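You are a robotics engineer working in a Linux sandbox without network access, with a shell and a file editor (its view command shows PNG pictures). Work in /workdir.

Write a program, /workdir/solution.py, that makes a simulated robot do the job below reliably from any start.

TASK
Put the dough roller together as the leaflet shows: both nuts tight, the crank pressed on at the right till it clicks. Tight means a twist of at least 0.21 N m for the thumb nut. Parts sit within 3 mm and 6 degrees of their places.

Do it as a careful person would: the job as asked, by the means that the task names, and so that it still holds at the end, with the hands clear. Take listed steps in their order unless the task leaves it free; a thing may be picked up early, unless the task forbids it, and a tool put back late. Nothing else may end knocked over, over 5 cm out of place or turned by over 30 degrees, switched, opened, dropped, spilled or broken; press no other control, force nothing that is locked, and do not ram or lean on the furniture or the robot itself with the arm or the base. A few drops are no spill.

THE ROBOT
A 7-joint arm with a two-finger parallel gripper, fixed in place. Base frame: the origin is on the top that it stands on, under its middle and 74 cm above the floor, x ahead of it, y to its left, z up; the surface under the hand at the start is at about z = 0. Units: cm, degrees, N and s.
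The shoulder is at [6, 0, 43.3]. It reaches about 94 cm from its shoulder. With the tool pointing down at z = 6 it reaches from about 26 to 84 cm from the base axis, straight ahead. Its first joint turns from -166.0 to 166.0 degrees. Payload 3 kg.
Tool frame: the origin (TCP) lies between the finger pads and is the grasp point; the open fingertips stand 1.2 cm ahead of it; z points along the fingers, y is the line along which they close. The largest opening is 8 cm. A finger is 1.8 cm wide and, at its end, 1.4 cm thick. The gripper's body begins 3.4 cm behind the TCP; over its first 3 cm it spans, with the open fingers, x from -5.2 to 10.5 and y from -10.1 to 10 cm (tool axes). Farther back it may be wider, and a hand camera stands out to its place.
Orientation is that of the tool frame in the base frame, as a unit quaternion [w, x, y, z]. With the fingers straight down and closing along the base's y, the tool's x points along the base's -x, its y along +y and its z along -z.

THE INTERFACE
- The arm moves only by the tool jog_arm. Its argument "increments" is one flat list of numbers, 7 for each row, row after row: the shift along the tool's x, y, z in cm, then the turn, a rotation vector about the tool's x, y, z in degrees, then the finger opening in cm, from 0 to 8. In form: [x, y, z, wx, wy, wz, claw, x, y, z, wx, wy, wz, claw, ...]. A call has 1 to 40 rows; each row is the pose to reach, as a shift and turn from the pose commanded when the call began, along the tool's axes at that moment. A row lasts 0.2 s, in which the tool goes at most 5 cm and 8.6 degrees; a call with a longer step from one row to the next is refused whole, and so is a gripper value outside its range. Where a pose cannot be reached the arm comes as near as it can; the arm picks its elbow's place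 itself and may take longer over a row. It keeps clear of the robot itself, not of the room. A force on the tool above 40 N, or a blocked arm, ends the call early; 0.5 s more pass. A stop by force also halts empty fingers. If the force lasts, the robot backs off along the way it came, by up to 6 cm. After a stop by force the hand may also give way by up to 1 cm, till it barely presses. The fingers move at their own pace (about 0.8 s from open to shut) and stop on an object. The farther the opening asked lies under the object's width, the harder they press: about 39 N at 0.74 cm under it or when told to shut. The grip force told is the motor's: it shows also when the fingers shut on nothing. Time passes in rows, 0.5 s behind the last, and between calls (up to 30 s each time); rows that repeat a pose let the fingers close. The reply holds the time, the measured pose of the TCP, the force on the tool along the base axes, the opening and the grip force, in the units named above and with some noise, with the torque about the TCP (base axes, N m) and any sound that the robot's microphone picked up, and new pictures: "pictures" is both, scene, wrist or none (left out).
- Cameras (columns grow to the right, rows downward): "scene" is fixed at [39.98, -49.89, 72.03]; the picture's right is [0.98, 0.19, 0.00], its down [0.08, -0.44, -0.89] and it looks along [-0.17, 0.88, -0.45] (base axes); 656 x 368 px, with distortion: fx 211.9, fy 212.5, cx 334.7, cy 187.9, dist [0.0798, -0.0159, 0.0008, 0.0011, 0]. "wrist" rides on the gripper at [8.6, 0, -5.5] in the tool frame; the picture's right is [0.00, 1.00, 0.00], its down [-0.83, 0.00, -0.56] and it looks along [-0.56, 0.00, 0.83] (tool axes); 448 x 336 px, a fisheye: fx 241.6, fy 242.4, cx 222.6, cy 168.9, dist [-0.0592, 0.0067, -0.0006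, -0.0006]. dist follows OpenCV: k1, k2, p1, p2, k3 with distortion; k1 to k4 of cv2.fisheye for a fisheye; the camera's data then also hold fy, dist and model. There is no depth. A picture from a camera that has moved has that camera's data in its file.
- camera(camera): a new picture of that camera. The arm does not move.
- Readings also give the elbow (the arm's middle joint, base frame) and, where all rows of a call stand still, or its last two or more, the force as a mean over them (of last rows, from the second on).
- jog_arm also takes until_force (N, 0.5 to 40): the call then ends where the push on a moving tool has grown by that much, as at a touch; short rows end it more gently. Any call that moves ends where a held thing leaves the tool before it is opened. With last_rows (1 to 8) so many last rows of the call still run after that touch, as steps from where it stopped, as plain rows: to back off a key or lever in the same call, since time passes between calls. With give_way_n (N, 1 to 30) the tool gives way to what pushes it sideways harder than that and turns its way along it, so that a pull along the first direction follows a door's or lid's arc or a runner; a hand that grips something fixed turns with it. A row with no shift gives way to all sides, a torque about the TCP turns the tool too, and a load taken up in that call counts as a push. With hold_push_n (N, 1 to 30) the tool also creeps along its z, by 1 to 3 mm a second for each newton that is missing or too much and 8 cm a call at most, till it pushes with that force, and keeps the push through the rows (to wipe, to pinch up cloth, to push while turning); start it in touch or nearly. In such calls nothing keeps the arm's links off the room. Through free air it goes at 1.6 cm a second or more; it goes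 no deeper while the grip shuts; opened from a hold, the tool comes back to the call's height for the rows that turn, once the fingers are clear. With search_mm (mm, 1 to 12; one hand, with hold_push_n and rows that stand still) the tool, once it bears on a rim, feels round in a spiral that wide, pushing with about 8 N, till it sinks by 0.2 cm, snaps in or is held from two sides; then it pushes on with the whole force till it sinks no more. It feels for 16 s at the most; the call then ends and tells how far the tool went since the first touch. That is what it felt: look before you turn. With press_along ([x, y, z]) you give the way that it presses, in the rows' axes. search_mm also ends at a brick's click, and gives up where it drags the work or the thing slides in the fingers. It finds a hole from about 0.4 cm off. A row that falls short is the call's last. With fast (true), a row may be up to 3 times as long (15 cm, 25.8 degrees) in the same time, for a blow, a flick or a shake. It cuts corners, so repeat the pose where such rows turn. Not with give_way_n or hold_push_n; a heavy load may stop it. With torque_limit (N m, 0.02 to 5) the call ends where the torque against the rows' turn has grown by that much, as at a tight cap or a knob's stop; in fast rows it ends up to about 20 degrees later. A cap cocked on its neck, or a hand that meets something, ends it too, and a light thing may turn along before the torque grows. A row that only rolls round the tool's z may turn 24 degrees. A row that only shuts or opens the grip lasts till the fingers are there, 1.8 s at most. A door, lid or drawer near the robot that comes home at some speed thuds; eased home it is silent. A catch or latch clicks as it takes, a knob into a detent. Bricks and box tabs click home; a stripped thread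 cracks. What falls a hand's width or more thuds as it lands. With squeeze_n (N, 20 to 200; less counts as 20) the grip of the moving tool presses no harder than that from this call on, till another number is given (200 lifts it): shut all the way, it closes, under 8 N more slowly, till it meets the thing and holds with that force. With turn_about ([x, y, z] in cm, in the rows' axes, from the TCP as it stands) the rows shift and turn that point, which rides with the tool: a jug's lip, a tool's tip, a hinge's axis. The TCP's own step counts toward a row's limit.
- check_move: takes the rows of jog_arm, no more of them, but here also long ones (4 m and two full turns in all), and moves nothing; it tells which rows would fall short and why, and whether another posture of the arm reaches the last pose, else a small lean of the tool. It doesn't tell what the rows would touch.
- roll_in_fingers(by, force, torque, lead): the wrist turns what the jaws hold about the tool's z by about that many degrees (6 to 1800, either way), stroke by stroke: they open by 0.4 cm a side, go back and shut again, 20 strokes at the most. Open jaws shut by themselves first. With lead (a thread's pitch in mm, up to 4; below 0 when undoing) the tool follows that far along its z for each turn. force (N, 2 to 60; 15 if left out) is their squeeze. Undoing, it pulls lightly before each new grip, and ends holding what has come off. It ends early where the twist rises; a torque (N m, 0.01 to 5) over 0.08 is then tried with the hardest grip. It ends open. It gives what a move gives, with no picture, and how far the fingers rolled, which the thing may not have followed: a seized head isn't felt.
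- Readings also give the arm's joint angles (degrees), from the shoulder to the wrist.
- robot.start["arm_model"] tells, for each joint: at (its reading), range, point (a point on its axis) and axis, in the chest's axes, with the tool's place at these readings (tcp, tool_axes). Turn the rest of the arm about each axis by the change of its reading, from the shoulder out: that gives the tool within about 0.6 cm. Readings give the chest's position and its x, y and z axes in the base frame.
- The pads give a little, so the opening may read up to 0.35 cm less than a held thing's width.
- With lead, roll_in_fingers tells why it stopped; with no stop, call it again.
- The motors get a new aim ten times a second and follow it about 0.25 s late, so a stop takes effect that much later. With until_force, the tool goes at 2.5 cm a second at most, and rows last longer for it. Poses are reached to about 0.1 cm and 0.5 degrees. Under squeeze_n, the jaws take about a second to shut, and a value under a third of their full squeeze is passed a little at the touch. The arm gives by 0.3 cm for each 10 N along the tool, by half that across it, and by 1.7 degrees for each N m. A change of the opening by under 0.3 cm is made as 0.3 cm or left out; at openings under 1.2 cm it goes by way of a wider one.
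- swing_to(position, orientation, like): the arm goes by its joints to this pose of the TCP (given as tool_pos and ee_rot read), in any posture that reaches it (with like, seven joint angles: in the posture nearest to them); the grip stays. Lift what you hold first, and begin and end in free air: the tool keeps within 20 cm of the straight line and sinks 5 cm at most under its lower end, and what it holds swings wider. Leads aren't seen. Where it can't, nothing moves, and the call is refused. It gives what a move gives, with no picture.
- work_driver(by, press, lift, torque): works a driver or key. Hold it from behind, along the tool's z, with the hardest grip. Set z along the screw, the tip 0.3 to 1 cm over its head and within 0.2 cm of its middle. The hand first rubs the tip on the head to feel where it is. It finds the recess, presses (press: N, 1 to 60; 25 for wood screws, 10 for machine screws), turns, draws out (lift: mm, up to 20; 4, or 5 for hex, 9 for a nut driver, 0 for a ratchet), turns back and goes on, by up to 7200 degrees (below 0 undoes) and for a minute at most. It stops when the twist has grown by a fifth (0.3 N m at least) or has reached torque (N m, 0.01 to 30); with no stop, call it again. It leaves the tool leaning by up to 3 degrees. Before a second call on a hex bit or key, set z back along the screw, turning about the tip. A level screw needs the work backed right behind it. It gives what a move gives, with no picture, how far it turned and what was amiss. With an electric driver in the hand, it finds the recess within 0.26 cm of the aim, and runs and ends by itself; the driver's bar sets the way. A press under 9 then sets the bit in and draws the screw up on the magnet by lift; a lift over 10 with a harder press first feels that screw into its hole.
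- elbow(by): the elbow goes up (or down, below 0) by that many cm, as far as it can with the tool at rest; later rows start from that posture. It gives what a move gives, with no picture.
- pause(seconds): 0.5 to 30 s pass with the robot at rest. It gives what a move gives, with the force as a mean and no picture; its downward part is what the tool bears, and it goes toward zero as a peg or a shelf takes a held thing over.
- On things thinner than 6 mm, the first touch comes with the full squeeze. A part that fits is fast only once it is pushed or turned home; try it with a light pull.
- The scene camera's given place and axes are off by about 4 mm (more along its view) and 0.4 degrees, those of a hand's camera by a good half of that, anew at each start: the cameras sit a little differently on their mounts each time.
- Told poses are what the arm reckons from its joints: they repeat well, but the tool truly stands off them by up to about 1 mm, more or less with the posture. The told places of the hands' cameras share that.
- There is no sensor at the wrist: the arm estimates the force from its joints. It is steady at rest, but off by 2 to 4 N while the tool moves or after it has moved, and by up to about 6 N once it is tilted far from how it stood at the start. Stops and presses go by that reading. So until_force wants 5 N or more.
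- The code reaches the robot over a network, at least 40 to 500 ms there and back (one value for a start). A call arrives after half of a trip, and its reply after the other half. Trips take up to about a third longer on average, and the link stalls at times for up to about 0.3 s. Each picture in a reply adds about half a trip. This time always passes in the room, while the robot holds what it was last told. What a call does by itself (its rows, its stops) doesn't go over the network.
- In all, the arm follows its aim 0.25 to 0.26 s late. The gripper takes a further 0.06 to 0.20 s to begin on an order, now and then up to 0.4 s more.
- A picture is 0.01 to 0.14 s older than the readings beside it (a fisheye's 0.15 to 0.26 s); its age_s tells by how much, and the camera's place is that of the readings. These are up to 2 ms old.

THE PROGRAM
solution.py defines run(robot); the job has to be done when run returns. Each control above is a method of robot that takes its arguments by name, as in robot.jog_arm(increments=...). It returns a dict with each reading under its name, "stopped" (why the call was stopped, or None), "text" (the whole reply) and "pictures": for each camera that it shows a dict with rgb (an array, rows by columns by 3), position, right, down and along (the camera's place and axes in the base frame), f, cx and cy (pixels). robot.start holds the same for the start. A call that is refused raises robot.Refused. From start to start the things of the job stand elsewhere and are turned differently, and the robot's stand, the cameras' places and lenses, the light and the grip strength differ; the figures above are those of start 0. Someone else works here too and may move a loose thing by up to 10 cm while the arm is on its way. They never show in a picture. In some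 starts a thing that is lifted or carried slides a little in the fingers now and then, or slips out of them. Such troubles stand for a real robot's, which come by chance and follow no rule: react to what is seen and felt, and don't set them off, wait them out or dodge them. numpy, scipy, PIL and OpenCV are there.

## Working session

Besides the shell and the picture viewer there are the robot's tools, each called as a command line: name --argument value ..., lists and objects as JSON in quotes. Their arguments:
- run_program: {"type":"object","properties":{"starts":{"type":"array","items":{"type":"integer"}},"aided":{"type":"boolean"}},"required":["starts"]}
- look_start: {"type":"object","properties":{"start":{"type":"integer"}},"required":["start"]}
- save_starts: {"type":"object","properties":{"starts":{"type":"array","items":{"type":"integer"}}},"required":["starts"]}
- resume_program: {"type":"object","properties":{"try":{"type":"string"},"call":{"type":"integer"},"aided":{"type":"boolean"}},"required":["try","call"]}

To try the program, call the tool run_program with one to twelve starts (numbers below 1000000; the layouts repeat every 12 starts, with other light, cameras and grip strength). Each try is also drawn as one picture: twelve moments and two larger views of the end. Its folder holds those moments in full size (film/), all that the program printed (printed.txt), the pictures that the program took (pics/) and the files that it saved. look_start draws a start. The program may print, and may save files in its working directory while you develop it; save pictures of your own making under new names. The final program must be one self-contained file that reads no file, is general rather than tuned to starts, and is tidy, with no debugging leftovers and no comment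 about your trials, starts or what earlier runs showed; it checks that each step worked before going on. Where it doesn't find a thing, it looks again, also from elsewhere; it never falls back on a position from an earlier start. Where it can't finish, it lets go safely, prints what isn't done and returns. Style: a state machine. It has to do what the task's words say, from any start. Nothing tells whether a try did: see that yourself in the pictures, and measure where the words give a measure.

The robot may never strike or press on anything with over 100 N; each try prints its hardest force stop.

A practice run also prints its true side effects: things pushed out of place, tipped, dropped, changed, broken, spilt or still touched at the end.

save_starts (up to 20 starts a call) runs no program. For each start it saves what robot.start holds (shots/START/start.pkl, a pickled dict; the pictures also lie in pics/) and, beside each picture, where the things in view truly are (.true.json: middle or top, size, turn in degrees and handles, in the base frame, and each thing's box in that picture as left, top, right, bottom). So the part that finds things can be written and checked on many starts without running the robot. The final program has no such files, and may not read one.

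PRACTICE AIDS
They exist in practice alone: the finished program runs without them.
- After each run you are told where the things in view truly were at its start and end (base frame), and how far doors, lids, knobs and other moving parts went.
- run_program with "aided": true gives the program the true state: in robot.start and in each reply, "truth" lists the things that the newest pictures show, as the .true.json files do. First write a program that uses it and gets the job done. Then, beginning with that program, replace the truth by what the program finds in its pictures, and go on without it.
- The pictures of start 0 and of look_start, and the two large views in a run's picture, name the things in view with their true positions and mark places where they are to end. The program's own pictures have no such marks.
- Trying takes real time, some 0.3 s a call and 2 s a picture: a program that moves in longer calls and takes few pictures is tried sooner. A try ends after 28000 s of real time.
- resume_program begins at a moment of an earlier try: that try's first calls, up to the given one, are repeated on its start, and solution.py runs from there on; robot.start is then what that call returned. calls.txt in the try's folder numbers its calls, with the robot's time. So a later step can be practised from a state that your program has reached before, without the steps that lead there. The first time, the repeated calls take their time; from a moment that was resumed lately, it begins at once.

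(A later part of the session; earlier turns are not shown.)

```bash
cd /workdir && cat src/60_job.py
```

```text
# ---------------------------------------------------------------- the job

# How far a fit may stray from what is expected (cm and degrees), and the steps that are searched beyond that.
LYING = [0.3, 0.3, 0.0, 0.0, 0.0, 4.0], {0: (1.8, 0.15), 1: (1.8, 0.15), 5: (6, 3)}
STANDING = [0.1, 0.1, 0.1, 0.06, 0.06, 0.2], {0: (0.7, 0.14), 1: (0.7, 0.14), 5: (3, 1)}
SEATED = [0.1, 0.1, 0.2, 1.0, 1.0, 1.0], {2: (1.2, 0.2)}

# Outlooks over the table: bearing from the base, distance from the robot, height and tilt of the tool.
SURVEY = (-16, 44, 32, 30), (-12, 64, 30, 12), (10, 64, 30, 12), (14, 44, 32, 30)
FARTHER = (32, 46, 38, 25), (0, 36, 32, 15), (-34, 46, 36, 25), (-26, 66, 32, 25), (0, 70, 32, 35)
# Outlooks round a point: shifts away from the robot and to its left, height, tilt and roll of the tool.
ROUND = (0, 0, 6, 20, 0), (6, -6, 0, 0, 70), (4, -3, 0, 0, -80), (8, -2, 0, -15, 170), (3, 0, -2, 43, 0)

MOST_TROUBLES = 8


def outlook(bearing, distance, height, tilt):
    return turn(Z, bearing) @ shift(distance, 0, height) @ turn(Y, tilt) @ DOWN


def outlooks_round(point, height):
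    return [shift(point[0], point[1], height) @ turn(Z, heading(point)) @ shift(x, y, z) @ turn(Y, tilt)
            @ turn(Z, roll) @ DOWN for x, y, z, tilt, roll in ROUND]


class Job:
    """A state machine: each state is a method that returns the next one, or raises Trouble."""

    def __init__(self, robot):
        self.arm = Arm(robot)
        self.kinematics = self.arm.kinematics
        self.things, self.steps = [Thing(STAND, np.eye(4))], leaflet_steps()
        self.bearing = heading(self.arm.pose[:3, 3])
        self.hue = self.base = self.table = None
        self.step = self.thing = self.grip = self.take = self.leave = self.place = self.lands = None
        self.held = self.in_hand = self.way_out = self.lost_at = None
        self.troubles = self.jams = 0

    def run(self):
        state = self.find_base
        while state:
            state = self.advance(state)

    def advance(self, state):
        try:
            return state()
        except (Trouble, ValueError, IndexError) as trouble:
            print(f"Trouble in '{state.__name__}': {trouble}")
            self.troubles += 1
            return self.give_up if self.troubles > MOST_TROUBLES else self.recover

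    # ---- what is known

    def others(self, *left_out):
        return [t for t in self.things if t not in left_out and t is not self.held]

    def bodies(self, *left_out):
        bodies = [t.body for t in self.others(*left_out)]
        if self.held and self.held not in left_out:
            bodies.append((self.held.kind.shape, self.arm.pose @ self.in_hand))
        return bodies

    def missing(self):
        counts = {kind: count - sum(t.kind is kind for t in self.things) for kind, count in KIT.items()}
        return {kind: count for kind, count in counts.items() if count > 0}

    def lacking(self):
        """The missing kinds that the job cannot do without. The rollers mostly hide their rest."""
        return [kind for kind in self.missing() if kind is not REST]

    def built(self):
        return [t for t in self.things if t.seated or t is self.base]

    def forget(self, thing, point):
        self.things.remove(thing)
        self.lost_at = point

    def seat(self):
        """The pose in which the part is to end, with the base where it was last seen."""
        return self.base.pose @ self.place

    def planner(self, thing):
        return Planner(self.kinematics, self.things, thing, self.step, self.base.pose)

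    def plan(self):
        """The best way to bring a part for the step to its place, or first to a spot of the table."""
        parts, built = [t for t in self.things if t.kind is self.step.kind and not t.seated], Room(self.built())
        in_the_way = [t for t in parts if built.gap(t.kind.shape, [t.pose], 0.5) < 0.5]
        return self.plan_for(in_the_way) or self.plan_for([t for t in parts if t not in in_the_way])

    def plan_for(self, parts):
        planners, best = [self.planner(t) for t in parts], None
        for planner in planners:
            best = planner.direct(planner.thing.pose, best.cost if best else np.inf) or best
        for planner in planners:
            if best is None or (best.grip.cost > 2.5 and best.lands is None):
                staged = planner.staged(self.table.spots(self.others(planner.thing)))
                best = staged if staged and (best is None or staged.cost < best.cost + 1) else best
        for planner in planners if best is None else ():
            best = planner.cleared(self.table.spots(self.others(planner.thing)))
            best = best or (None if self.step.kind in (PLAIN, DRIVE) else planner.dragged(self.table))
            if best:
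                self.troubles += 1
                break
        return best

    # ---- moving and looking

    def must(self, stopped):
        if stopped:
            raise Trouble(stopped)

    def travel(self, joints, claw=None):
        """Brings the hand and its load to a posture, round everything that is known. False if there is no way."""
        arm = self.arm
        load = self.held and (self.held.kind.shape, self.in_hand)
        hand = hand_shape(round(max(claw or 0, arm.width), 1), True)
        nearby = apart(arm.pose, self.kinematics.forward(joints)[0])[0] < 5
        way = route(self.kinematics, Room(self.others()), arm.joints, joints, hand, load,
                    36 if self.base is None else 0 if nearby or load else 16)
        if way is None:
            return False
        up, across, down = way
        self.way_out = None
        self.must(arm.through(up, pace=1.5) or arm.swing(across))
        self.way_out = arm.aim
        if claw is not None and abs(claw - arm.width) > 0.3:
            arm.grip(claw)
        self.must(arm.through(down, pace=0.5, until_force=10))
        return True

    def go_to(self, stop, claw=None):
        if not self.travel(stop.joints, claw):
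            raise Trouble("there is no free way")
        self.way_out = self.arm.aim

    def look(self):
        view = self.arm.look()
        return view if self.hue is None else tint(view, self.hue)

    def tour(self, poses):
        """Views from those of the poses that the hand gets to."""
        views = []
        for pose in poses:
            joints = self.kinematics.solve(pose)
            if joints is not None and self.travel(joints, None if self.held else OPEN):
                views.append(self.look())
                if self.held:
                    views[-1].hand.append((self.held.kind.shape, views[-1].tool @ self.in_hand))
        return views

    def overlook(self, outlooks):
        views = self.tour([outlook(self.bearing + aside, *rest) for aside, *rest in outlooks])
        if not views:
            raise Trouble("there is no free way to look over the table")
        return views

    def locate(self, thing, views):
        """Fits a lying thing near its last known pose; tells whether it is there."""
        others = self.bodies(thing, self.held)
        fit = settle([thing.body], views, others, shift(*thing.middle), *LYING)
        match = outline_match(thing.kind.shape, fit.move @ thing.pose, views, others)
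        log("locate", thing.kind.name, fit, match)
        strictness = 0.65 if thing.examined or not thing.kind.pinches else 1.0
        if min(match / 0.18, fit.support / 0.42, (fit.support + match) / 0.72) < strictness:
            return False
        thing.pose = fit.move @ thing.pose
        return True

    def confirm(self, complaint):
        """Looks at the part that is being worked on, and forgets it if it is not there."""
        if not self.locate(self.thing, [self.look()]):
            self.forget(self.thing, self.thing.middle)
            raise Trouble(f"the {self.thing.kind.name} {complaint}")

    def locate_base(self, views):
        """The same for the base with all that is built on it."""
        x, y = self.base.pose[:2, 3]
        self.move_base(shift(x, y) @ turn(Z, heading(self.base.pose[:, 0])) @ inverse(self.base.pose))
        firm = [t for t in self.built() if t.kind in (BASE, BLOCK, TOP, BAR)]
        fit = settle([t.body for t in firm], views, self.bodies(*firm), self.base.pose @ shift(z=8), *STANDING)
        log("base", "", fit)
        if fit.support < 0.4:
            return False
        self.move_base(fit.move)
        return True

    def move_base(self, move):
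        for thing in self.built():
            thing.pose = move @ thing.pose

    def locate_held(self, view):
        """Finds how the part lies in the fingers."""
        if not self.holding():
            raise Trouble(f"the {self.held.kind.name} has left the fingers")
        fit, pose = in_fingers(self.held.kind.shape, view.tool @ self.in_hand, view, self.bodies(self.held))
        log("held", self.held.kind.name, fit, fit.merit)
        note("moved", as_step(inverse(view.tool) @ pose @ inverse(self.in_hand)))
        self.in_hand = inverse(view.tool) @ pose

    def holding(self):
        return self.arm.width > max(0.5 * self.grip.width, self.grip.width - 0.7)

    def let_go(self, claw):
        self.held.pose = self.arm.pose @ self.in_hand
        self.held = None
        self.arm.aim = self.arm.pose
        self.arm.grip(claw)

    def take_stock(self, views):
        """Forgets the things that the views miss in their places, and looks in them for what is missing."""
        centre = apply(turn(Z, self.bearing), (54, 0, 0))
        if not self.locate_base(views):
            whole = machine(self.built(), self.base.pose)
            for found in find(whole, whole.rests, 1, views, self.others(*self.built()), centre, 35):
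                pose = min((found.pose @ twin for twin in whole.twins), key=lambda T: apart(T, self.base.pose)[1])
                self.move_base(pose @ inverse(self.base.pose))
        for thing in self.others(*self.built()):
            if thing.kind not in KIT or self.locate(thing, views):
                continue
            if thing.kind.pinches:
                self.forget(thing, thing.middle)
                continue
            for found in find(thing.kind, thing.kind.rests, 1, views, self.others(thing), centre, 48):
                thing.pose = found.pose
        for kind, count in self.missing().items():
            found = find(kind, kind.rests, count, views, self.others(), centre, 48)
            self.things += [thing for thing in found if kind is LEAFLET or self.table.depth(thing.middle) > -2]

    # ---- states: getting to know the table

    def find_base(self):
        views = []
        for aside in (0, -28, 28, -56, 56, -84, 84):
            views += self.overlook([(aside, 46, 38, 28)])
            hue = table_hue(views)
            for base in find(BASE, BASE.rests, 1, [tint(v, hue) for v in views], self.things, np.zeros(3), 85):
                self.bearing = heading(base.middle)
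                return self.survey
        raise Trouble("the base is not found")

    def survey(self):
        views = self.overlook(SURVEY)
        self.hue = table_hue(views)
        views = [tint(view, self.hue) for view in views]
        for kind, count in self.missing().items():
            self.things += find(kind, kind.rests[:1], count, views, self.things, apply(turn(Z, self.bearing), 54 * X), 48)
        self.base = next((t for t in self.things if t.kind is BASE), None)
        if self.base is None:
            self.things = self.things[:1]
            raise Trouble("the base is not found")
        self.table = Table(views, self.things, self.base.middle)
        close = self.tour(outlooks_round(self.base.middle, 22))
        marks = [t for t in self.things if t.kind in (BASE, BLOCK, TOP)]
        self.arm.mount, poses = calibrate(close, [t.body for t in marks], self.arm.mount)
        note("mount", as_step(self.arm.mount))
        for thing, pose in zip(marks, poses):
            thing.pose = pose
        for view in views:
            view.remount(self.arm.mount)
        self.base.pose = right_way_round(BASE, self.base.pose, close, self.bodies(self.base))
        self.take_stock(views + close[:1])
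        return self.search if self.lacking() else self.choose

    def search(self):
        """Looks over the table anew, then closely at what is new or lost, and farther while something is missing."""
        views, known = self.overlook(SURVEY), list(self.things)
        self.take_stock(views)
        points = [self.base.middle if self.lost_at is None else self.lost_at] if self.lacking() else []
        points += [t.middle for t in self.things if t not in known]
        if points:
            views += self.tour(outlooks_round(points[0], 18))
            self.take_stock(views)
            for thing in [t for t in self.things if t not in known and t.kind.pinches]:
                thing.pose = find_tumbled(thing.kind, views, self.others(thing), self.table, thing.middle, thing.pose)
            for kind in [kind for kind in self.lacking() if kind.pinches]:
                pose = find_tumbled(kind, views, self.others(), self.table, points[0])
                self.things += [] if pose is None else [Thing(kind, pose)]
            for thing in self.things:
                thing.examined = thing not in known
        if self.lacking():
            self.take_stock(views + self.tour([outlook(self.bearing + aside, *rest) for aside, *rest in FARTHER]))
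        return self.carry if self.held else self.choose

    # ---- states: bringing a part

    def choose(self):
        """Takes up the first open step of the leaflet and plans it."""
        self.step = next((s for s in self.steps if not s.done), None)
        if self.step is None:
            return self.park
        if self.troubles > MOST_TROUBLES:
            return self.give_up
        if self.step.part:
            self.thing = self.step.part
            return self.screw
        plan = self.plan()
        if plan is None:
            raise Trouble(f"no {self.step.kind.name} is {'found' if self.step.kind in self.missing() else 'in reach'}")
        log_plan(self.step, plan)
        self.thing, self.grip, self.take, self.leave = plan.thing, plan.grip, plan.take, plan.leave
        self.lands, self.place = plan.lands, inverse(self.base.pose) @ plan.leave.pose if plan.lands is None else None
        return self.approach

    def approach(self):
        self.go_to(self.take, self.take.claw)
        self.confirm("is not where it was")
        if apart(self.thing.pose, self.take.pose)[0] > 0.8:
            return self.choose
        return self.grasp if self.leave else self.drag

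    def drag(self):
        """Presses on the part and draws it over the table."""
        arm, stroke = self.arm, (self.lands - self.take.pose)[:3, 3]
        tool = self.thing.pose @ self.grip.pose
        arm.through([raised(tool, 1.0), raised(tool, -0.5)], pace=0.3, until_force=6)
        if abs(arm.pose[2, 3] - tool[2, 3]) > 0.4:
            raise Trouble(f"the fingers did not meet the {self.thing.kind.name} as they should")
        self.way_out = shift(*stroke) @ self.way_out
        self.must(arm.bear([arm.aim] * 5 + line(arm.aim, shift(*stroke) @ arm.aim, 0.4), 8))
        self.must(arm.go(self.way_out, pace=1.0))
        arm.grip(OPEN)
        self.thing.pose = self.lands
        self.confirm("did not come along as it should")
        return self.choose

    def pinch(self, out):
        """Comes down on the part from the shift out and shuts the fingers on it."""
        arm, tool = self.arm, self.thing.pose @ self.grip.pose
        self.must(arm.through([shift(*out * 0.8) @ tool, tool], pace=0.4, until_force=8))
        arm.grip(0.0)
        note("width", arm.width, self.grip.width, arm.reading["finger_force"])
        if not -0.45 < arm.width - self.grip.width < 0.25:
            raise Trouble(f"the fingers did not shut on the {self.thing.kind.name} as they should")
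        self.held, self.in_hand, self.thing.examined = self.thing, inverse(self.grip.pose), False

    def grasp(self):
        arm, thing = self.arm, self.thing
        at_risk = self.table.depth(thing.middle) < 10 or np.hypot(*thing.middle[:2]) > 75
        inward = 6 * at_risk * unit((self.base.middle - thing.middle) * (1, 1, 0))
        corners = self.planner(thing).lift(self.grip, self.take.out, inward)
        thing.failed_grips.append(self.grip.pose)
        self.pinch(self.take.out)
        self.way_out = corners[-1]
        self.must(arm.through(corners, pace=0.5, until_force=14))
        self.locate_held(self.look())
        thing.failed_grips.pop()
        return self.carry

    def carry(self):
        """Takes the part before its place, or over a spot of the table if it is held unfit for that."""
        planner, grip = self.planner(self.held), Grip(inverse(self.in_hand), self.grip.width, 0)
        slid = np.any(np.greater(apart(grip.pose, self.grip.pose), (0.4, 5)))
        if self.place is not None and self.jams >= 2:
            self.held.failed_grips.append(self.grip.pose)
            self.place = self.leave = None
        elif self.place is not None and (self.troubles or slid):
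            self.leave = planner.in_place(grip)
            self.place = self.leave and inverse(self.base.pose) @ self.leave.pose
        elif self.leave and slid:
            self.leave = planner.on_table(self.leave.pose, grip)
        if self.leave is None:
            self.leave = planner.anywhere(grip, self.table.spots(self.others()))
            if self.leave is None:
                raise Trouble(f"there is no place for the {self.held.kind.name}")
            self.lands = self.held.kind.grounded(self.leave.pose)
        self.grip = grip
        self.go_to(self.leave)
        return self.lay_down if self.place is None else self.align

    def lay_down(self):
        arm, leave = self.arm, self.leave
        self.locate_held(self.look())
        tool = leave.pose @ inverse(self.in_hand)
        arm.through([shift(*leave.out * 0.8) @ tool, tool, raised(tool, -0.2)], pace=0.3, until_force=6)
        self.let_go(leave.claw)
        self.thing.pose, self.jams = self.lands, 0
        self.must(arm.go(self.way_out, pace=1.0))
        self.confirm("does not lie as it was laid")
        return self.choose

    # ---- states: building it in

    def align(self):
        """Lines the part up with its place, both seen in one view."""
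        for _ in range(3):
            view = self.look()
            self.locate_held(view)
            if not self.locate_base([view]):
                raise Trouble("the base is not where it was")
            if np.any(np.greater(apart(inverse(self.in_hand), self.grip.pose), (0.5, 6))):
                return self.carry
            before = shift(*self.leave.out) @ self.seat() @ inverse(self.in_hand)
            close = np.all(np.less(apart(before, self.arm.pose), (0.45, 2.5)))
            self.must(self.arm.go(before, pace=0.3, until_force=10))
            self.way_out = before
            if close:
                break
        return self.press if self.step.kind is CRANK else self.insert

    def left(self):
        """How far the held part still is from its place, along its way."""
        return (self.arm.pose @ self.in_hand - self.seat())[:3, 3] @ unit(self.leave.out)

    def insert(self):
        """Lowers the part into its place, and feels for the way where it catches."""
        arm, short = self.arm, self.leave.short
        for _ in range(4):
            stopped = arm.go(raised(arm.aim, (short or -0.3) - self.left()), pace=0.25, until_force=7)
            note("insert", bool(stopped), (arm.pose @ self.in_hand - self.seat())[:3, 3], arm.force)
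            if self.step.kind is BAR and self.holding() and self.left() < 1.2:
                arm.wiggle(10)
                note("wiggled", (arm.pose @ self.in_hand - self.seat())[:3, 3], arm.force, arm.reading["stopped"])
            if not self.holding():
                self.held = None
                return self.withdraw
            if self.left() > short + self.step.slack:
                self.locate_held(self.look())
            if self.left() < short + self.step.slack:
                self.let_go(self.leave.claw)
                return self.withdraw
            arm.feel(-Z, 10, 4)
            note("felt", (arm.pose @ self.in_hand - self.seat())[:3, 3], arm.force, arm.reading["stopped"])
        self.jams += 1
        raise Trouble(f"the {self.step.name} does not go in")

    def press(self):
        """Pushes the crank on till it clicks, with less force than would shift the machine."""
        arm, way = self.arm, unit(self.leave.out)
        arm.sounds.clear()
        for force in (7, 7, 11, 15):
            arm.go(raised(arm.aim, -0.1 - 0.04 * force - self.left(), way), pace=0.12, until_force=force)
            note("press", (arm.pose @ self.in_hand - self.seat())[:3, 3], arm.force)
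            if not self.holding():
                break
            if any(word in sound for sound in arm.sounds for word in ("snap", "click")) and self.left() < 0.5:
                self.let_go(self.leave.claw)
                return self.withdraw
            if self.left() > 1.0:
                arm.feel(-way, 8, 3)
        self.jams += 1
        raise Trouble("the crank does not click on")

    def withdraw(self):
        arm = self.arm
        arm.grip(self.leave.claw)
        along = unit(self.leave.out)
        self.must(arm.go(raised(arm.aim, (self.way_out - arm.aim)[:3, 3] @ along, along), pace=1.0))
        return self.verify

    def verify(self):
        """Sees that the part sits in its place, from further outlooks if the first leaves a doubt."""
        thing, views, (freedom, spans) = self.thing, [self.look()], SEATED
        poses = [raised(self.seat(), height) for height in {0, self.leave.short}]
        if thing.kind is CRANK:  # it swings round by its weight
            poses, freedom, spans = [self.seat() @ twin for twin in CRANK.twins], [0.1] * 3 + [5, 1, 1], {3: (8, 2)}
        thing.pose = self.seat()
        for more in ([], outlooks_round(thing.middle, 22)[:3]):
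            views += self.tour(more)
            fits = [(settle([(thing.kind.shape, T)], views, self.bodies(thing), T, freedom, spans), T) for T in poses]
            fit, pose = max(fits, key=lambda entry: entry[0].merit)
            off = as_step(inverse(self.seat() if thing.kind is not CRANK else pose) @ fit.move @ pose)
            height = off[2] * self.seat()[2, 2]
            log("verify", thing.kind.name, fit, fit.merit)
            if fit.merit > 0.3 and np.abs(off[:2]).max() < 0.35 and np.abs(off[4:]).max() < 5:
                if -0.35 - THREAD_LENGTH * (thing.kind is NUT) < height < self.step.slack:
                    thing.pose, thing.seated, self.step.part = pose, True, thing
                    return self.screw if thing.kind is NUT else self.finish_step
                if height > 0 and more and self.troubles < MOST_TROUBLES:
                    thing.pose = fit.move @ pose
                    return self.reseat
        self.forget(thing, thing.middle)
        raise Trouble(f"the {self.step.name} is not in its place")

    def reseat(self):
        """Takes hold again of a part that sticks over its place."""
        planner, height = self.planner(self.thing), (self.thing.pose - self.seat())[2, 3]
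        stops = [(grip, planner.into(self.seat(), grip)) for grip in planner.grips(self.seat())[:40]]
        stops = [(grip, stop) for grip, stop in stops if stop and stop.short < height]
        self.troubles += 1
        if not stops:
            raise Trouble(f"the {self.step.name} sticks where the fingers do not get to it")
        self.grip, self.leave = min(stops, key=lambda entry: entry[0].cost + entry[1].cost)
        self.go_to(self.leave, self.leave.claw + 0.3)
        self.pinch(self.leave.out - height * Z)
        return self.insert

    def screw(self):
        """Rolls the nut down its post till the twist rises."""
        arm, nut = self.arm, self.thing
        bottom = self.base.pose @ self.step.place @ shift(z=-THREAD_LENGTH)
        over = shift(*bottom[:3, 3]) @ shift(z=THREAD_LENGTH + 4.0) @ turn(Z, heading(bottom[:, 3])) @ DOWN
        joints = self.kinematics.solve(over)
        if joints is None or not self.travel(joints, 4.5):
            raise Trouble("there is no free way")
        self.way_out, stopped = over, None
        for _ in range(8):
            view = self.look()
            self.locate_base([view])
            bottom = self.base.pose @ self.step.place @ shift(z=-THREAD_LENGTH)
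            fit = settle([nut.body], [view], self.bodies(nut), nut.pose, [0.1, 0.1, 0.4, 0.3, 0.3, 0.1], {2: (0.8, 0.1)})
            log("nut", "", fit)
            if fit.support < 0.4:
                self.troubles += 1
                self.step.part, nut.seated = None, False
                return self.verify if self.troubles < MOST_TROUBLES else self.give_up
            nut.pose = fit.move @ nut.pose
            height = nut.pose[2, 3] - bottom[2, 3]
            note("nut height", round(height, 2), stopped, arm.reading["time"])
            if stopped and height < 0.3:
                return self.tighten
            tool = shift(*apply(nut.pose, (0, 0, 1.5)) - over[:3, 3]) @ over
            self.must(arm.go(tool, claw=4.5, pace=0.4, until_force=8))
            if stopped:
                arm.roll(-180, 0.3)
            stopped = arm.roll(int(np.clip(3600 * height / THREAD_PITCH_MM + 540, 540, 1800)), 0.3)
            note("rolled", arm.reading.get("fingers rolled"), arm.pose[:3, 3] - tool[:3, 3])
        raise Trouble("the nut does not run down")

    def tighten(self):
        """Turns on in small steps till the twist, which one reading tells only roughly, is well over tight."""
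        arm = self.arm
        arm.go(arm.aim @ turn(Z, -12), claw=4.5)
        idle = np.mean([arm.twist(3) for _ in range(4)])
        arm.grip(0.0)
        twists = [arm.twist(3) - idle for _ in range(3)]
        while np.mean(twists[-3:]) < 1.7 * TIGHT and len(twists) < 20:
            twists.append(arm.twist(3) - idle)
        note("twists", round(idle, 2), np.array(twists))
        arm.grip(4.5)
        self.must(arm.go(raised(arm.aim, 4.0), pace=1.0))
        if np.convolve(twists, np.ones(3) / 3, "valid").max() < 1.3 * TIGHT:
            raise Trouble("the nut does not get tight")
        return self.finish_step

    def finish_step(self):
        self.step.done, self.troubles, self.jams, self.lost_at = True, 0, 0, None
        return self.choose

    # ---- states: trouble and the end

    def recover(self):
        """Backs out the way that the hand came, and looks again."""
        arm = self.arm
        if self.held and not self.holding():
            self.forget(self.held, arm.pose[:3, 3])
            self.held = None
        if not self.held and arm.claw < arm.width + 0.3 < OPEN:
            arm.grip(max(arm.width, self.grip.width if self.grip else 0) + 1.0)
        arm.go(raised(arm.aim, 3.0) if self.way_out is None else self.way_out, pace=0.5, until_force=15)
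        if self.held and self.holding():
            self.locate_held(self.look())
        return self.find_base if self.base is None else self.search

    def give_up(self):
        try:
            if self.held and self.holding():
                self.place = self.leave = None
                self.carry()()
        except Trouble as trouble:
            print(f"Trouble in laying down: {trouble}")
        try:
            if self.held:
                self.arm.go(raised(self.arm.aim, 1.3 - self.arm.aim[2, 3]), pace=0.4, until_force=6)
                self.let_go(self.arm.width + 1.0)
            self.rise()
        except Trouble as trouble:
            print(f"Trouble in letting go: {trouble}")
        print("Not done:", ", ".join(s.name for s in self.steps if not s.done) or "nothing")

    def rise(self):
        self.arm.go(raised(self.arm.aim, max(28 - self.arm.aim[2, 3], 0)), pace=0.5, until_force=10)

    def park(self):
        if not self.tour([outlook(self.bearing, 50, 30, 20)]):
            self.rise()
        print("The dough roller is put together: both nuts are tight and the crank has clicked on.")


def run(robot):
    Job(robot).run()
```

```bash
cd /workdir && cat src/50_plan.py
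```

```text
# ---------------------------------------------------------------- planning grips and ways

HOVER = 7.0
TILTS = (0, -12, 12, -22, 22, -32, 32, -43, 43)
YAWS = (0, 180, 90, 270, 45, 135, 225, 315)
PAD_CORNERS = grid((-PAD_HALF, PAD_HALF), (0,), (-0.8, PAD_TIP))


def raised(T, height, way=Z):
    return shift(*(height * way)) @ T


def lean(tool):
    """Degrees between the fingers and straight down."""
    return angle_between(tool[:3, 2], -Z)


class Room:
    """The things as a cloud of points, to measure how close the hand and its load come to them."""

    def __init__(self, things):
        self.cloud = np.hstack([apply(t.pose, t.kind.skin).T for t in things]).astype(np.float32, order="C")

    def gaps(self, shape, poses, enough):
        """The distance of a shape from the things at each of these poses, up to enough."""
        poses = np.asarray(poses)
        R, t = poses[:, :3, :3], poses[:, :3, 3:]
        centres = R @ np.transpose([s.centre for s in shape.solids]) + t
        halves = np.abs(R) @ np.transpose([s.half for s in shape.solids]) + enough
        lows, highs = np.float32((centres - halves).min(0).T), np.float32((centres + halves).max(0).T)
        cloud, gaps = within(self.cloud, lows.min(0), highs.max(0)), np.full(len(poses), float(enough))
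        for solid, low, high in zip(shape.solids, lows, highs):
            near = within(cloud, low, high)
            if near.size:
                local = R.transpose(0, 2, 1) @ (near - t)
                index, column = np.nonzero(
                    (np.abs(local - solid.centre[:, None]) < solid.half[:, None] + enough).all(1))
                np.minimum.at(gaps, index, solid.distance(local[index, :, column]))
        return gaps

    def gap(self, shape, poses, enough):
        return self.gaps(shape, poses, enough).min()

    def arm_gap(self, kinematics, joints):
        """The same for the wrist and the forearm, taken as a row of balls."""
        tool, points, axes = kinematics.forward(joints)
        balls = [apply(tool, (0, 0, -20))] + [points[5] + along * axes[4] + aside * axes[5]
                                              for along in (0, -8, -16, -24) for aside in (0, 8)]
        balls = np.float32(balls)
        near = within(self.cloud, balls.min(0) - 8, balls.max(0) + 8)
        return min(np.linalg.norm(near - balls[..., None], axis=1).min(initial=8), balls[:, 2].min()) - 6.2


def within(cloud, low, high):
    return cloud[:, ((cloud > low[:, None]) & (cloud < high[:, None])).all(0)]


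def height_of(shape, T):
    """The height of a posed shape's lowest corner over the table."""
    return min(apply(T, s.centre)[2] - np.abs(T[2, :3]) @ s.half for s in shape.solids)


class Grip:
    """The tool's pose in the frame of a part, and the part's width there."""

    def __init__(self, pose, width, cost):
        self.pose, self.width, self.cost = pose, width, cost


def grips_for(kind, *poses):
    """The grips from above, deep and shallow, that keep the pads off the table with the part in each of these poses."""
    for point, axis, width, cost in kind.pinches:
        first = unit(np.cross(axis, X if abs(axis[2]) > 0.5 else Z))
        for sign, quarter, tilt in itertools.product((-1, 1), range(4), TILTS):
            along = apply(turn(axis, 90 * quarter + tilt), first)
            pose = frame(np.cross(sign * axis, along), sign * axis, along, point)
            tools = [T @ pose for T in poses]
            if max(map(lean, tools)) > 50 or any(abs(T[2, 1]) > 0.3 for T in tools[1:]):
                continue
            for T in poses:
                pose = raised(pose, max(0.25 - apply(T @ pose, PAD_CORNERS)[:, 2].min(), 0), T[2, :3])
            off = apply(inverse(pose), point)
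            if abs(off[0]) < PAD_HALF and off[2] < PAD_TIP - 0.05:
                crowding = max(5.0 - kind.shape.distance(apply(pose, CAMERA[:3, 3])), 0)
                total = cost + 0.5 * np.linalg.norm(off) + lean(tools[0]) / 60 + crowding
                yield Grip(pose, width, total)
                if off[2] < 0.6:
                    yield Grip(pose @ shift(z=off[2] - 0.85), width, total + 1.0)


def tippings(kind, posture, start):
    """A posture, and the same on its edge, part of the way back to the start pose, so that it falls into it."""
    yield 0, posture
    back = unit((posture[:3, :3] @ start[2, :3]) * (1, 1, 0))
    skin = apply(posture, kind.skin)
    for tip in (10, 20, 30) if angle_between(posture[2, :3], start[2, :3]) > 45 else ():
        T = turn(np.cross(back, Z), tip)
        edge = skin[apply(T, skin)[:, 2].argmin()]
        T = shift(*edge * (1, 1, 0) - apply(T, edge)) @ T @ posture
        if (apply(T, kind.balance) - edge) @ back > 0.2:
            yield tip, T


class Stop:
    """A checked way of the hand to a part's pose.

    The hand waits at the shift out from it, in the posture joints. claw is the opening to come or go with,
    and short is how far before the pose the hand has to let go."""

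    def __init__(self, pose, out, joints, claw, cost, short=0.0):
        self.pose, self.out, self.joints, self.claw, self.cost, self.short = pose, out, joints, claw, cost, short


class Plan:
    """How to take a thing and where to leave it. Without a stop to leave it at, it is dragged.

    lands is the pose in which it comes to lie on the table, unless it goes to its place."""

    def __init__(self, thing, grip, take, leave, lands=None):
        self.thing, self.grip, self.take, self.leave, self.lands = thing, grip, take, leave, lands
        self.cost = grip.cost + take.cost + (leave.cost if leave else 0)


class Planner:
    """Chooses how to bring one thing to the place of a step, on the base at this pose."""

    def __init__(self, kinematics, things, thing, step, base):
        self.kinematics, self.thing, self.kind, self.step, self.base = kinematics, thing, thing.kind, step, base
        self.room = Room([t for t in things if t is not thing])
        self.known = {}

    def once(self, method, *arguments):
        """The result of a method for some poses and a grip, worked out only the first time."""
        *poses, grip = arguments
        key = method.__name__, tuple(np.round([*poses, grip.pose], 2).ravel())
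            self.known[key] = method(*arguments)

    def grips(self, *poses):
        """The grips for these poses of the part, the best first. One like a grip that has failed counts less."""
        grips = list(grips_for(self.kind, *poses))
        for grip, failed in itertools.product(grips, self.thing.failed_grips):
            grip.cost += 0.8 * np.all(np.less(apart(grip.pose, failed), (1.0, 15)))
        return sorted(grips, key=lambda g: g.cost)

    def reach(self, low, high):
        """The joints at the high pose and a cost, if the arm gets from there straight to the low one."""
        joints = self.kinematics.solve(high)
        lower = None if joints is None else self.kinematics.track(low, joints)
        if lower is None or min(self.room.arm_gap(self.kinematics, q) for q in (joints, lower)) < 0.5:
            return None, np.inf
        both = np.array([joints, lower])
        slack = np.minimum(both - self.kinematics.low, self.kinematics.high - both).min(0)
        return joints, np.maximum(1 - slack / (10, 10, 10, 12, 10, 8, 25), 0).sum() * 2

    def on_table(self, pose, grip):
        """The stop for taking or leaving the part where it rests at this pose."""
        itself, tool = Room([Thing(self.kind, pose)]), pose @ grip.pose
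        shut = hand_shape(grip.width + 0.3, True)
        if height_of(shut, tool) < 0.1 or itself.gap(shut, [tool], 0.1) < 0.1:
            return None
        for extra, penalty in ((min(1.8, OPEN - grip.width), 0.0), (1.0, 0.5)):
            hand = hand_shape(grip.width + extra, True)
            if self.room.gap(hand, [tool], 0.35) < 0.35:
                continue
            if self.kinematics.solve(tool) is None:
                return None
            back, slant = -tool[:3, 2], np.cross(tool[:3, 1], Z)
            for out, height in ((Z, HOVER), (back, HOVER), (back, HOVER / 2),
                                (unit(Z + slant), HOVER), (unit(Z - slant), HOVER)):
                heights = steps(0, height, 1.2)
                way = [raised(tool, h, out) for h in heights]
                gap = min(self.room.gap(hand, way, 1.2), itself.gap(hand, way, 0.4) * 3)
                if gap >= 0.35 and self.clears(pose, heights[:, None] * out) > 0.35:
                    joints, cost = self.reach(tool, way[-1])
                    if joints is not None:
                        cost += penalty + 1.2 - gap + (HOVER - height) / 7 + 1 - out[2]
                        return Stop(pose, out * height, joints, grip.width + extra, cost)
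        return None

    def clears(self, pose, shifts, enough=0.7):
        """The part's gap at the end of these shifts, or 0 if it comes close to anything anew."""
        gaps = self.room.gaps(self.kind.shape, [shift(*s) @ pose for s in shifts], enough)
        near = np.minimum(gaps, 0.7)
        return gaps[-1] * np.all(near > np.maximum.accumulate(near) - 0.15)

    def lift(self, grip, out, inward):
        """The corners of the way up with the part: no higher than needed, and by the shift inward if there is room."""
        tool, rises = self.thing.pose @ grip.pose, (0.35, 0.65, 1.0) if out[2] == HOVER else (1.0,)
        for aside, rise in itertools.product((inward, 0.5 * inward, 0.0), rises):
            shifts = np.linspace(0.15 * out, rise * out + aside, 8)
            way = [shift(*s) @ tool for s in shifts]
            if (self.clears(self.thing.pose, shifts) > 0.6 and self.reach(way[0], way[-1])[0] is not None
                    and self.room.gap(hand_shape(grip.width, True), way, 0.6) >= 0.6):
                return [way[0], way[-1]]
        return [shift(*out) @ tool]

    def in_place(self, grip):
        """The best stop for putting the part in its place with this grip."""
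        poses = [self.base @ self.step.place @ twin for twin in self.kind.twins]
        stops = [self.into(pose, grip) for pose in poses if lean(pose @ grip.pose) < 50]
        return min(filter(None, stops), key=lambda s: s.cost, default=None)

    def into(self, pose, grip):
        """The stop for putting the part in its place at this very pose."""
        tool, way, claw = pose @ grip.pose, self.base[:3, :3] @ self.step.way, np.clip(grip.width + 0.6, 1.3, OPEN)
        hand = hand_shape(claw, True)
        heights = np.r_[0, 0.3, 0.6, 0.75, steps(1.2, self.step.guided + 1.0, 0.8)]
        gaps = np.minimum.accumulate(self.room.gaps(hand, [raised(tool, h, way) for h in heights], 1.0)[::-1])[::-1]
        costs = np.interp(gaps, (0.08, 0.3, 1.0), (3.0, 0.5, 0.0)) + np.interp(heights, (0, 1, 6), (0, 1.2, 4))
        costs[(gaps < 0.08) | (heights > self.step.falls)] = np.inf
        short = heights[costs.argmin()]
        if np.isinf(costs.min()) or height_of(hand, tool) < 0.3:
            return None
        joints, cost = self.reach(raised(tool, short, way), raised(tool, heights[-1], way))
        cost += costs.min() + abs(tool[2, 1])
        return None if joints is None else Stop(pose, heights[-1] * way, joints, claw, cost, short)

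    def direct(self, start, bound=np.inf):
        """The best plan that brings the part from the start pose to its place in one grip."""
        best = None
        for grip in self.grips(start):
            if grip.cost >= bound:
                break
            leave = self.once(self.in_place, grip)
            take = leave and grip.cost + leave.cost < bound and self.once(self.on_table, start, grip)
            if take and grip.cost + leave.cost + take.cost < bound:
                best = Plan(self.thing, grip, take, leave)
                bound = best.cost
        return best

    def layings(self, posture, spot):
        """The moves that bring a posture to a spot of the table with room round it."""
        moves = [shift(*spot) @ turn(Z, heading(spot) + yaw) for yaw in YAWS]
        return [T for T in moves if self.room.gap(self.kind.shape, [T @ posture], 1.5) >= 1.5]

    def transfers(self, start, posture, spot):
        """Plans that lay the part from the start pose down in a posture at a spot, the best for each way round."""
        options = []
        for tip, tipped in tippings(self.kind, posture, start):
            grips = (g for g in self.grips(start, tipped) if self.once(self.on_table, start, g))
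            options += [(grip, tipped, tip / 25) for grip in itertools.islice(grips, 6)]
        options.sort(key=lambda option: option[0].cost + option[2])
        for move in self.layings(posture, spot) if options else ():
            for grip, tipped, penalty in options:
                leave = self.on_table(move @ tipped, grip)
                if leave:
                    leave.cost += penalty
                    yield Plan(self.thing, grip, self.once(self.on_table, start, grip), leave, move @ posture)
                    break

    def by_way_of(self, start, postures, spots, onward):
        """The best transfer to the first of the spots from which onward finds a plan."""
        for spot in spots:
            plans = sorted((p for T in postures for p in self.transfers(start, T, spot)), key=lambda p: p.cost)
            pairs = ((plan, onward(plan.lands, spot)) for plan in plans)
            pairs = list(itertools.islice((pair for pair in pairs if pair[1]), 3))
            if pairs:
                plan, then = min(pairs, key=lambda pair: pair[0].cost + pair[1].cost)
                plan.cost += then.cost
                return plan
        return None

    def onward(self, start, spot):
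        """A plan that goes on with the part from a spot: to its place, or nearer to upright."""
        return self.direct(start) or self.righted(start, [spot])

    def righted(self, start, spots):
        """A plan that lays the part down a quarter turn nearer to upright."""
        askew = self.kind.askew
        postures = [T for T in self.kind.postures
                    if askew(T) < askew(start) - 45 and angle_between(T[2, :3], start[2, :3]) < 110]
        return self.by_way_of(start, postures, spots, self.onward)

    def staged(self, spots):
        """A plan that lays the part down nearer to upright, or else as it lies but handier."""
        start = self.thing.pose
        same = max(self.kind.postures, key=lambda T: T[2, :3] @ start[2, :3])
        return self.righted(start, spots) or self.by_way_of(start, [same], spots, self.onward)

    def anywhere(self, grip, spots):
        """A stop for laying the part down as it is held."""
        postures = sorted((T for T in self.kind.postures if lean(T @ grip.pose) < 60), key=self.kind.askew)
        for drop, posture, spot in itertools.product((0, 0.8), postures, spots):
            stops = [self.on_table(raised(move @ posture, drop), grip) for move in self.layings(posture, spot)]
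            if any(stops):
                return min(filter(None, stops), key=lambda s: s.cost)
        return None

    def cleared(self, spots):
        """A plan that takes the part in any way at all and lays it down in the open."""
        start = self.thing.pose
        for grip in itertools.islice((g for g in self.grips(start) if self.once(self.on_table, start, g)), 4):
            leave = self.anywhere(grip, spots)
            if leave:
                return Plan(self.thing, grip, self.on_table(start, grip), leave, self.kind.grounded(leave.pose))
        return None

    def dragged(self, table):
        """A plan that draws the part into the open under the shut fingertips."""
        start, hand = self.thing.pose, hand_shape(0.0, True)
        skin, middle = apply(start, self.kind.skin), apply(start, self.kind.balance)
        top = np.r_[middle[:2], skin[np.linalg.norm((skin - middle)[:, :2], axis=1) < 1.2, 2].max()]
        strokes = []
        for yaw, length in itertools.product(range(0, 360, 30), (3, 6, 9)):
            shifts = steps(0, length, 0.75)[:, None] * turn(Z, yaw)[:3, 0]
            gap, end = self.clears(start, shifts, 7.0), top + shifts[-1]
            if gap > 0.7 and table.depth(end) > 4:
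                strokes.append((abs(np.hypot(*end[:2]) - 58) / 10 + length / 10 - gap, shifts))
        strokes.sort(key=lambda stroke: stroke[0])
        for (_, shifts), tilt, yaw in itertools.product(strokes[:8], (0, 15, -15, 28), YAWS):
            tool = turn(Z, heading(top)) @ turn(Y, -tilt) @ turn(Z, yaw) @ DOWN
            tool = shift(*top - apply(tool, (0, 0, PAD_TIP))) @ tool
            end = shift(*shifts[-1]) @ tool
            way = [shift(*s) @ tool for s in shifts] + [raised(T, h) for T in (tool, end) for h in (2, 4, HOVER)]
            if self.room.gap(hand, way, 0.4) >= 0.4 and self.reach(end, raised(tool, HOVER))[0] is not None:
                joints, cost = self.reach(tool, raised(tool, HOVER))
                if joints is not None:
                    return Plan(self.thing, Grip(inverse(start) @ tool, 0.0, 0.0),
                                Stop(start, HOVER * Z, joints, 0.0, cost), None, shift(*shifts[-1]) @ start)
        return None


class Table:
    """The part of the table's top that the views show."""

    def __init__(self, views, things, centre):
        chart = Chart(views, [t.body for t in things], centre, 50, 1.0)
        patches, _ = ndimage.label(ndimage.binary_opening(chart.level(0, WOOD) > 0.6, np.ones((3, 3))))
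        parts = np.float32([t.middle[:2] for t in things if t.kind not in (STAND, LEAFLET)])
        wood = chart.cells[patches == np.bincount(patches[patches > 0], minlength=2)[1:].argmax() + 1]
        self.outline, self.used = cv2.convexHull(np.float32(np.vstack([wood, parts]))), cv2.convexHull(parts)

    def depth(self, point):
        """How far a point lies inside the edge, and inside the surroundings of the parts: walls may stand beyond."""
        edge, used = (cv2.pointPolygonTest(hull, tuple(map(float, point[:2])), True)
                      for hull in (self.outline, self.used))
        return min(edge, used + 18)

    def spots(self, things, count=10):
        """Free spots between the things, the handiest first."""
        cloud, spots = Room(things).cloud[:2, ::3].T, []
        cells = [(p, np.linalg.norm(cloud - p, axis=1).min()) for p in grid(*[steps(-90, 90, 3)] * 2)
                 if self.depth(p) > 7]
        for p, room in sorted(cells, key=lambda cell: abs(np.linalg.norm(cell[0]) - 56) / 5 - min(cell[1], 11)):
            if room > 3 and all(np.linalg.norm(p - spot[:2]) > 5 for spot in spots):
                spots.append(np.r_[p, 0])
        return spots[:count]


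def route(kinematics, room, start, goal, hand, load, lowest):
    """The lowest way between two postures: straight legs up, a swing, and straight legs down. None if there is none.

    load is the shape in the hand with its pose in the tool frame, and lowest the least height of the swing."""
    def bodies(tools):
        return [(hand, tools)] + ([(load[0], [T @ load[1] for T in tools])] if load else [])

    def free(tools, margin, floor):
        return all(room.gap(shape, poses, 0.1 + max(margin, 0)) >= margin
                   and min(height_of(shape, T) for T in poses) > floor for shape, poses in bodies(tools))

    def climbs(joints, margin):
        low = kinematics.forward(joints)[0]
        inward = unit(low[:3, 3] * (1, 1, 0)) * np.sign(55 - np.hypot(*low[:2, 3]))
        for rise in (0, 1.5, 4, 7, 11, 16, 23):
            for aside, early in ((0, 0), (4, 0), (8, 0), (3, 1), (14, 0), (6, 1)):
                moved = raised(low, aside, inward)
                legs = [moved] * early + [raised(moved, max(lowest - low[2, 3], 0) + rise)]
                high = kinematics.track(legs[-1], joints) if free(legs[-1:], 1.5, 1.5) else None
                if high is not None and free([T for a, b in zip([low] + legs, legs) for T in line(a, b, 1.0)],
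                                             margin, -1.0):
                    yield rise + rise ** 2 / 10 + 15 * (aside > 0) + aside, legs, high
                    break

    tight = min(room.gap(shape, poses, 0.3) for shape, poses in bodies([kinematics.forward(start)[0]])) - 0.18
    pairs = itertools.product(climbs(start, tight), climbs(goal, 0.12))
    for (_, up, first), (_, down, last) in sorted(pairs, key=lambda pair: 1.2 * pair[0][0] + pair[1][0]):
        count = int(max(apart(up[-1], down[-1])[0] / 1.5, np.abs(last - first).max() / 5)) + 2
        postures = np.linspace(first, last, count)
        if (all(free([kinematics.forward(q)[0] for q in postures[k:k + 4]], 1.5, 1.5) for k in range(0, count, 4))
                and all(room.arm_gap(kinematics, q) > 0.5 for q in postures[::2])):
            return up, last, down[-2::-1] + [kinematics.forward(goal)[0]]
    return None
```

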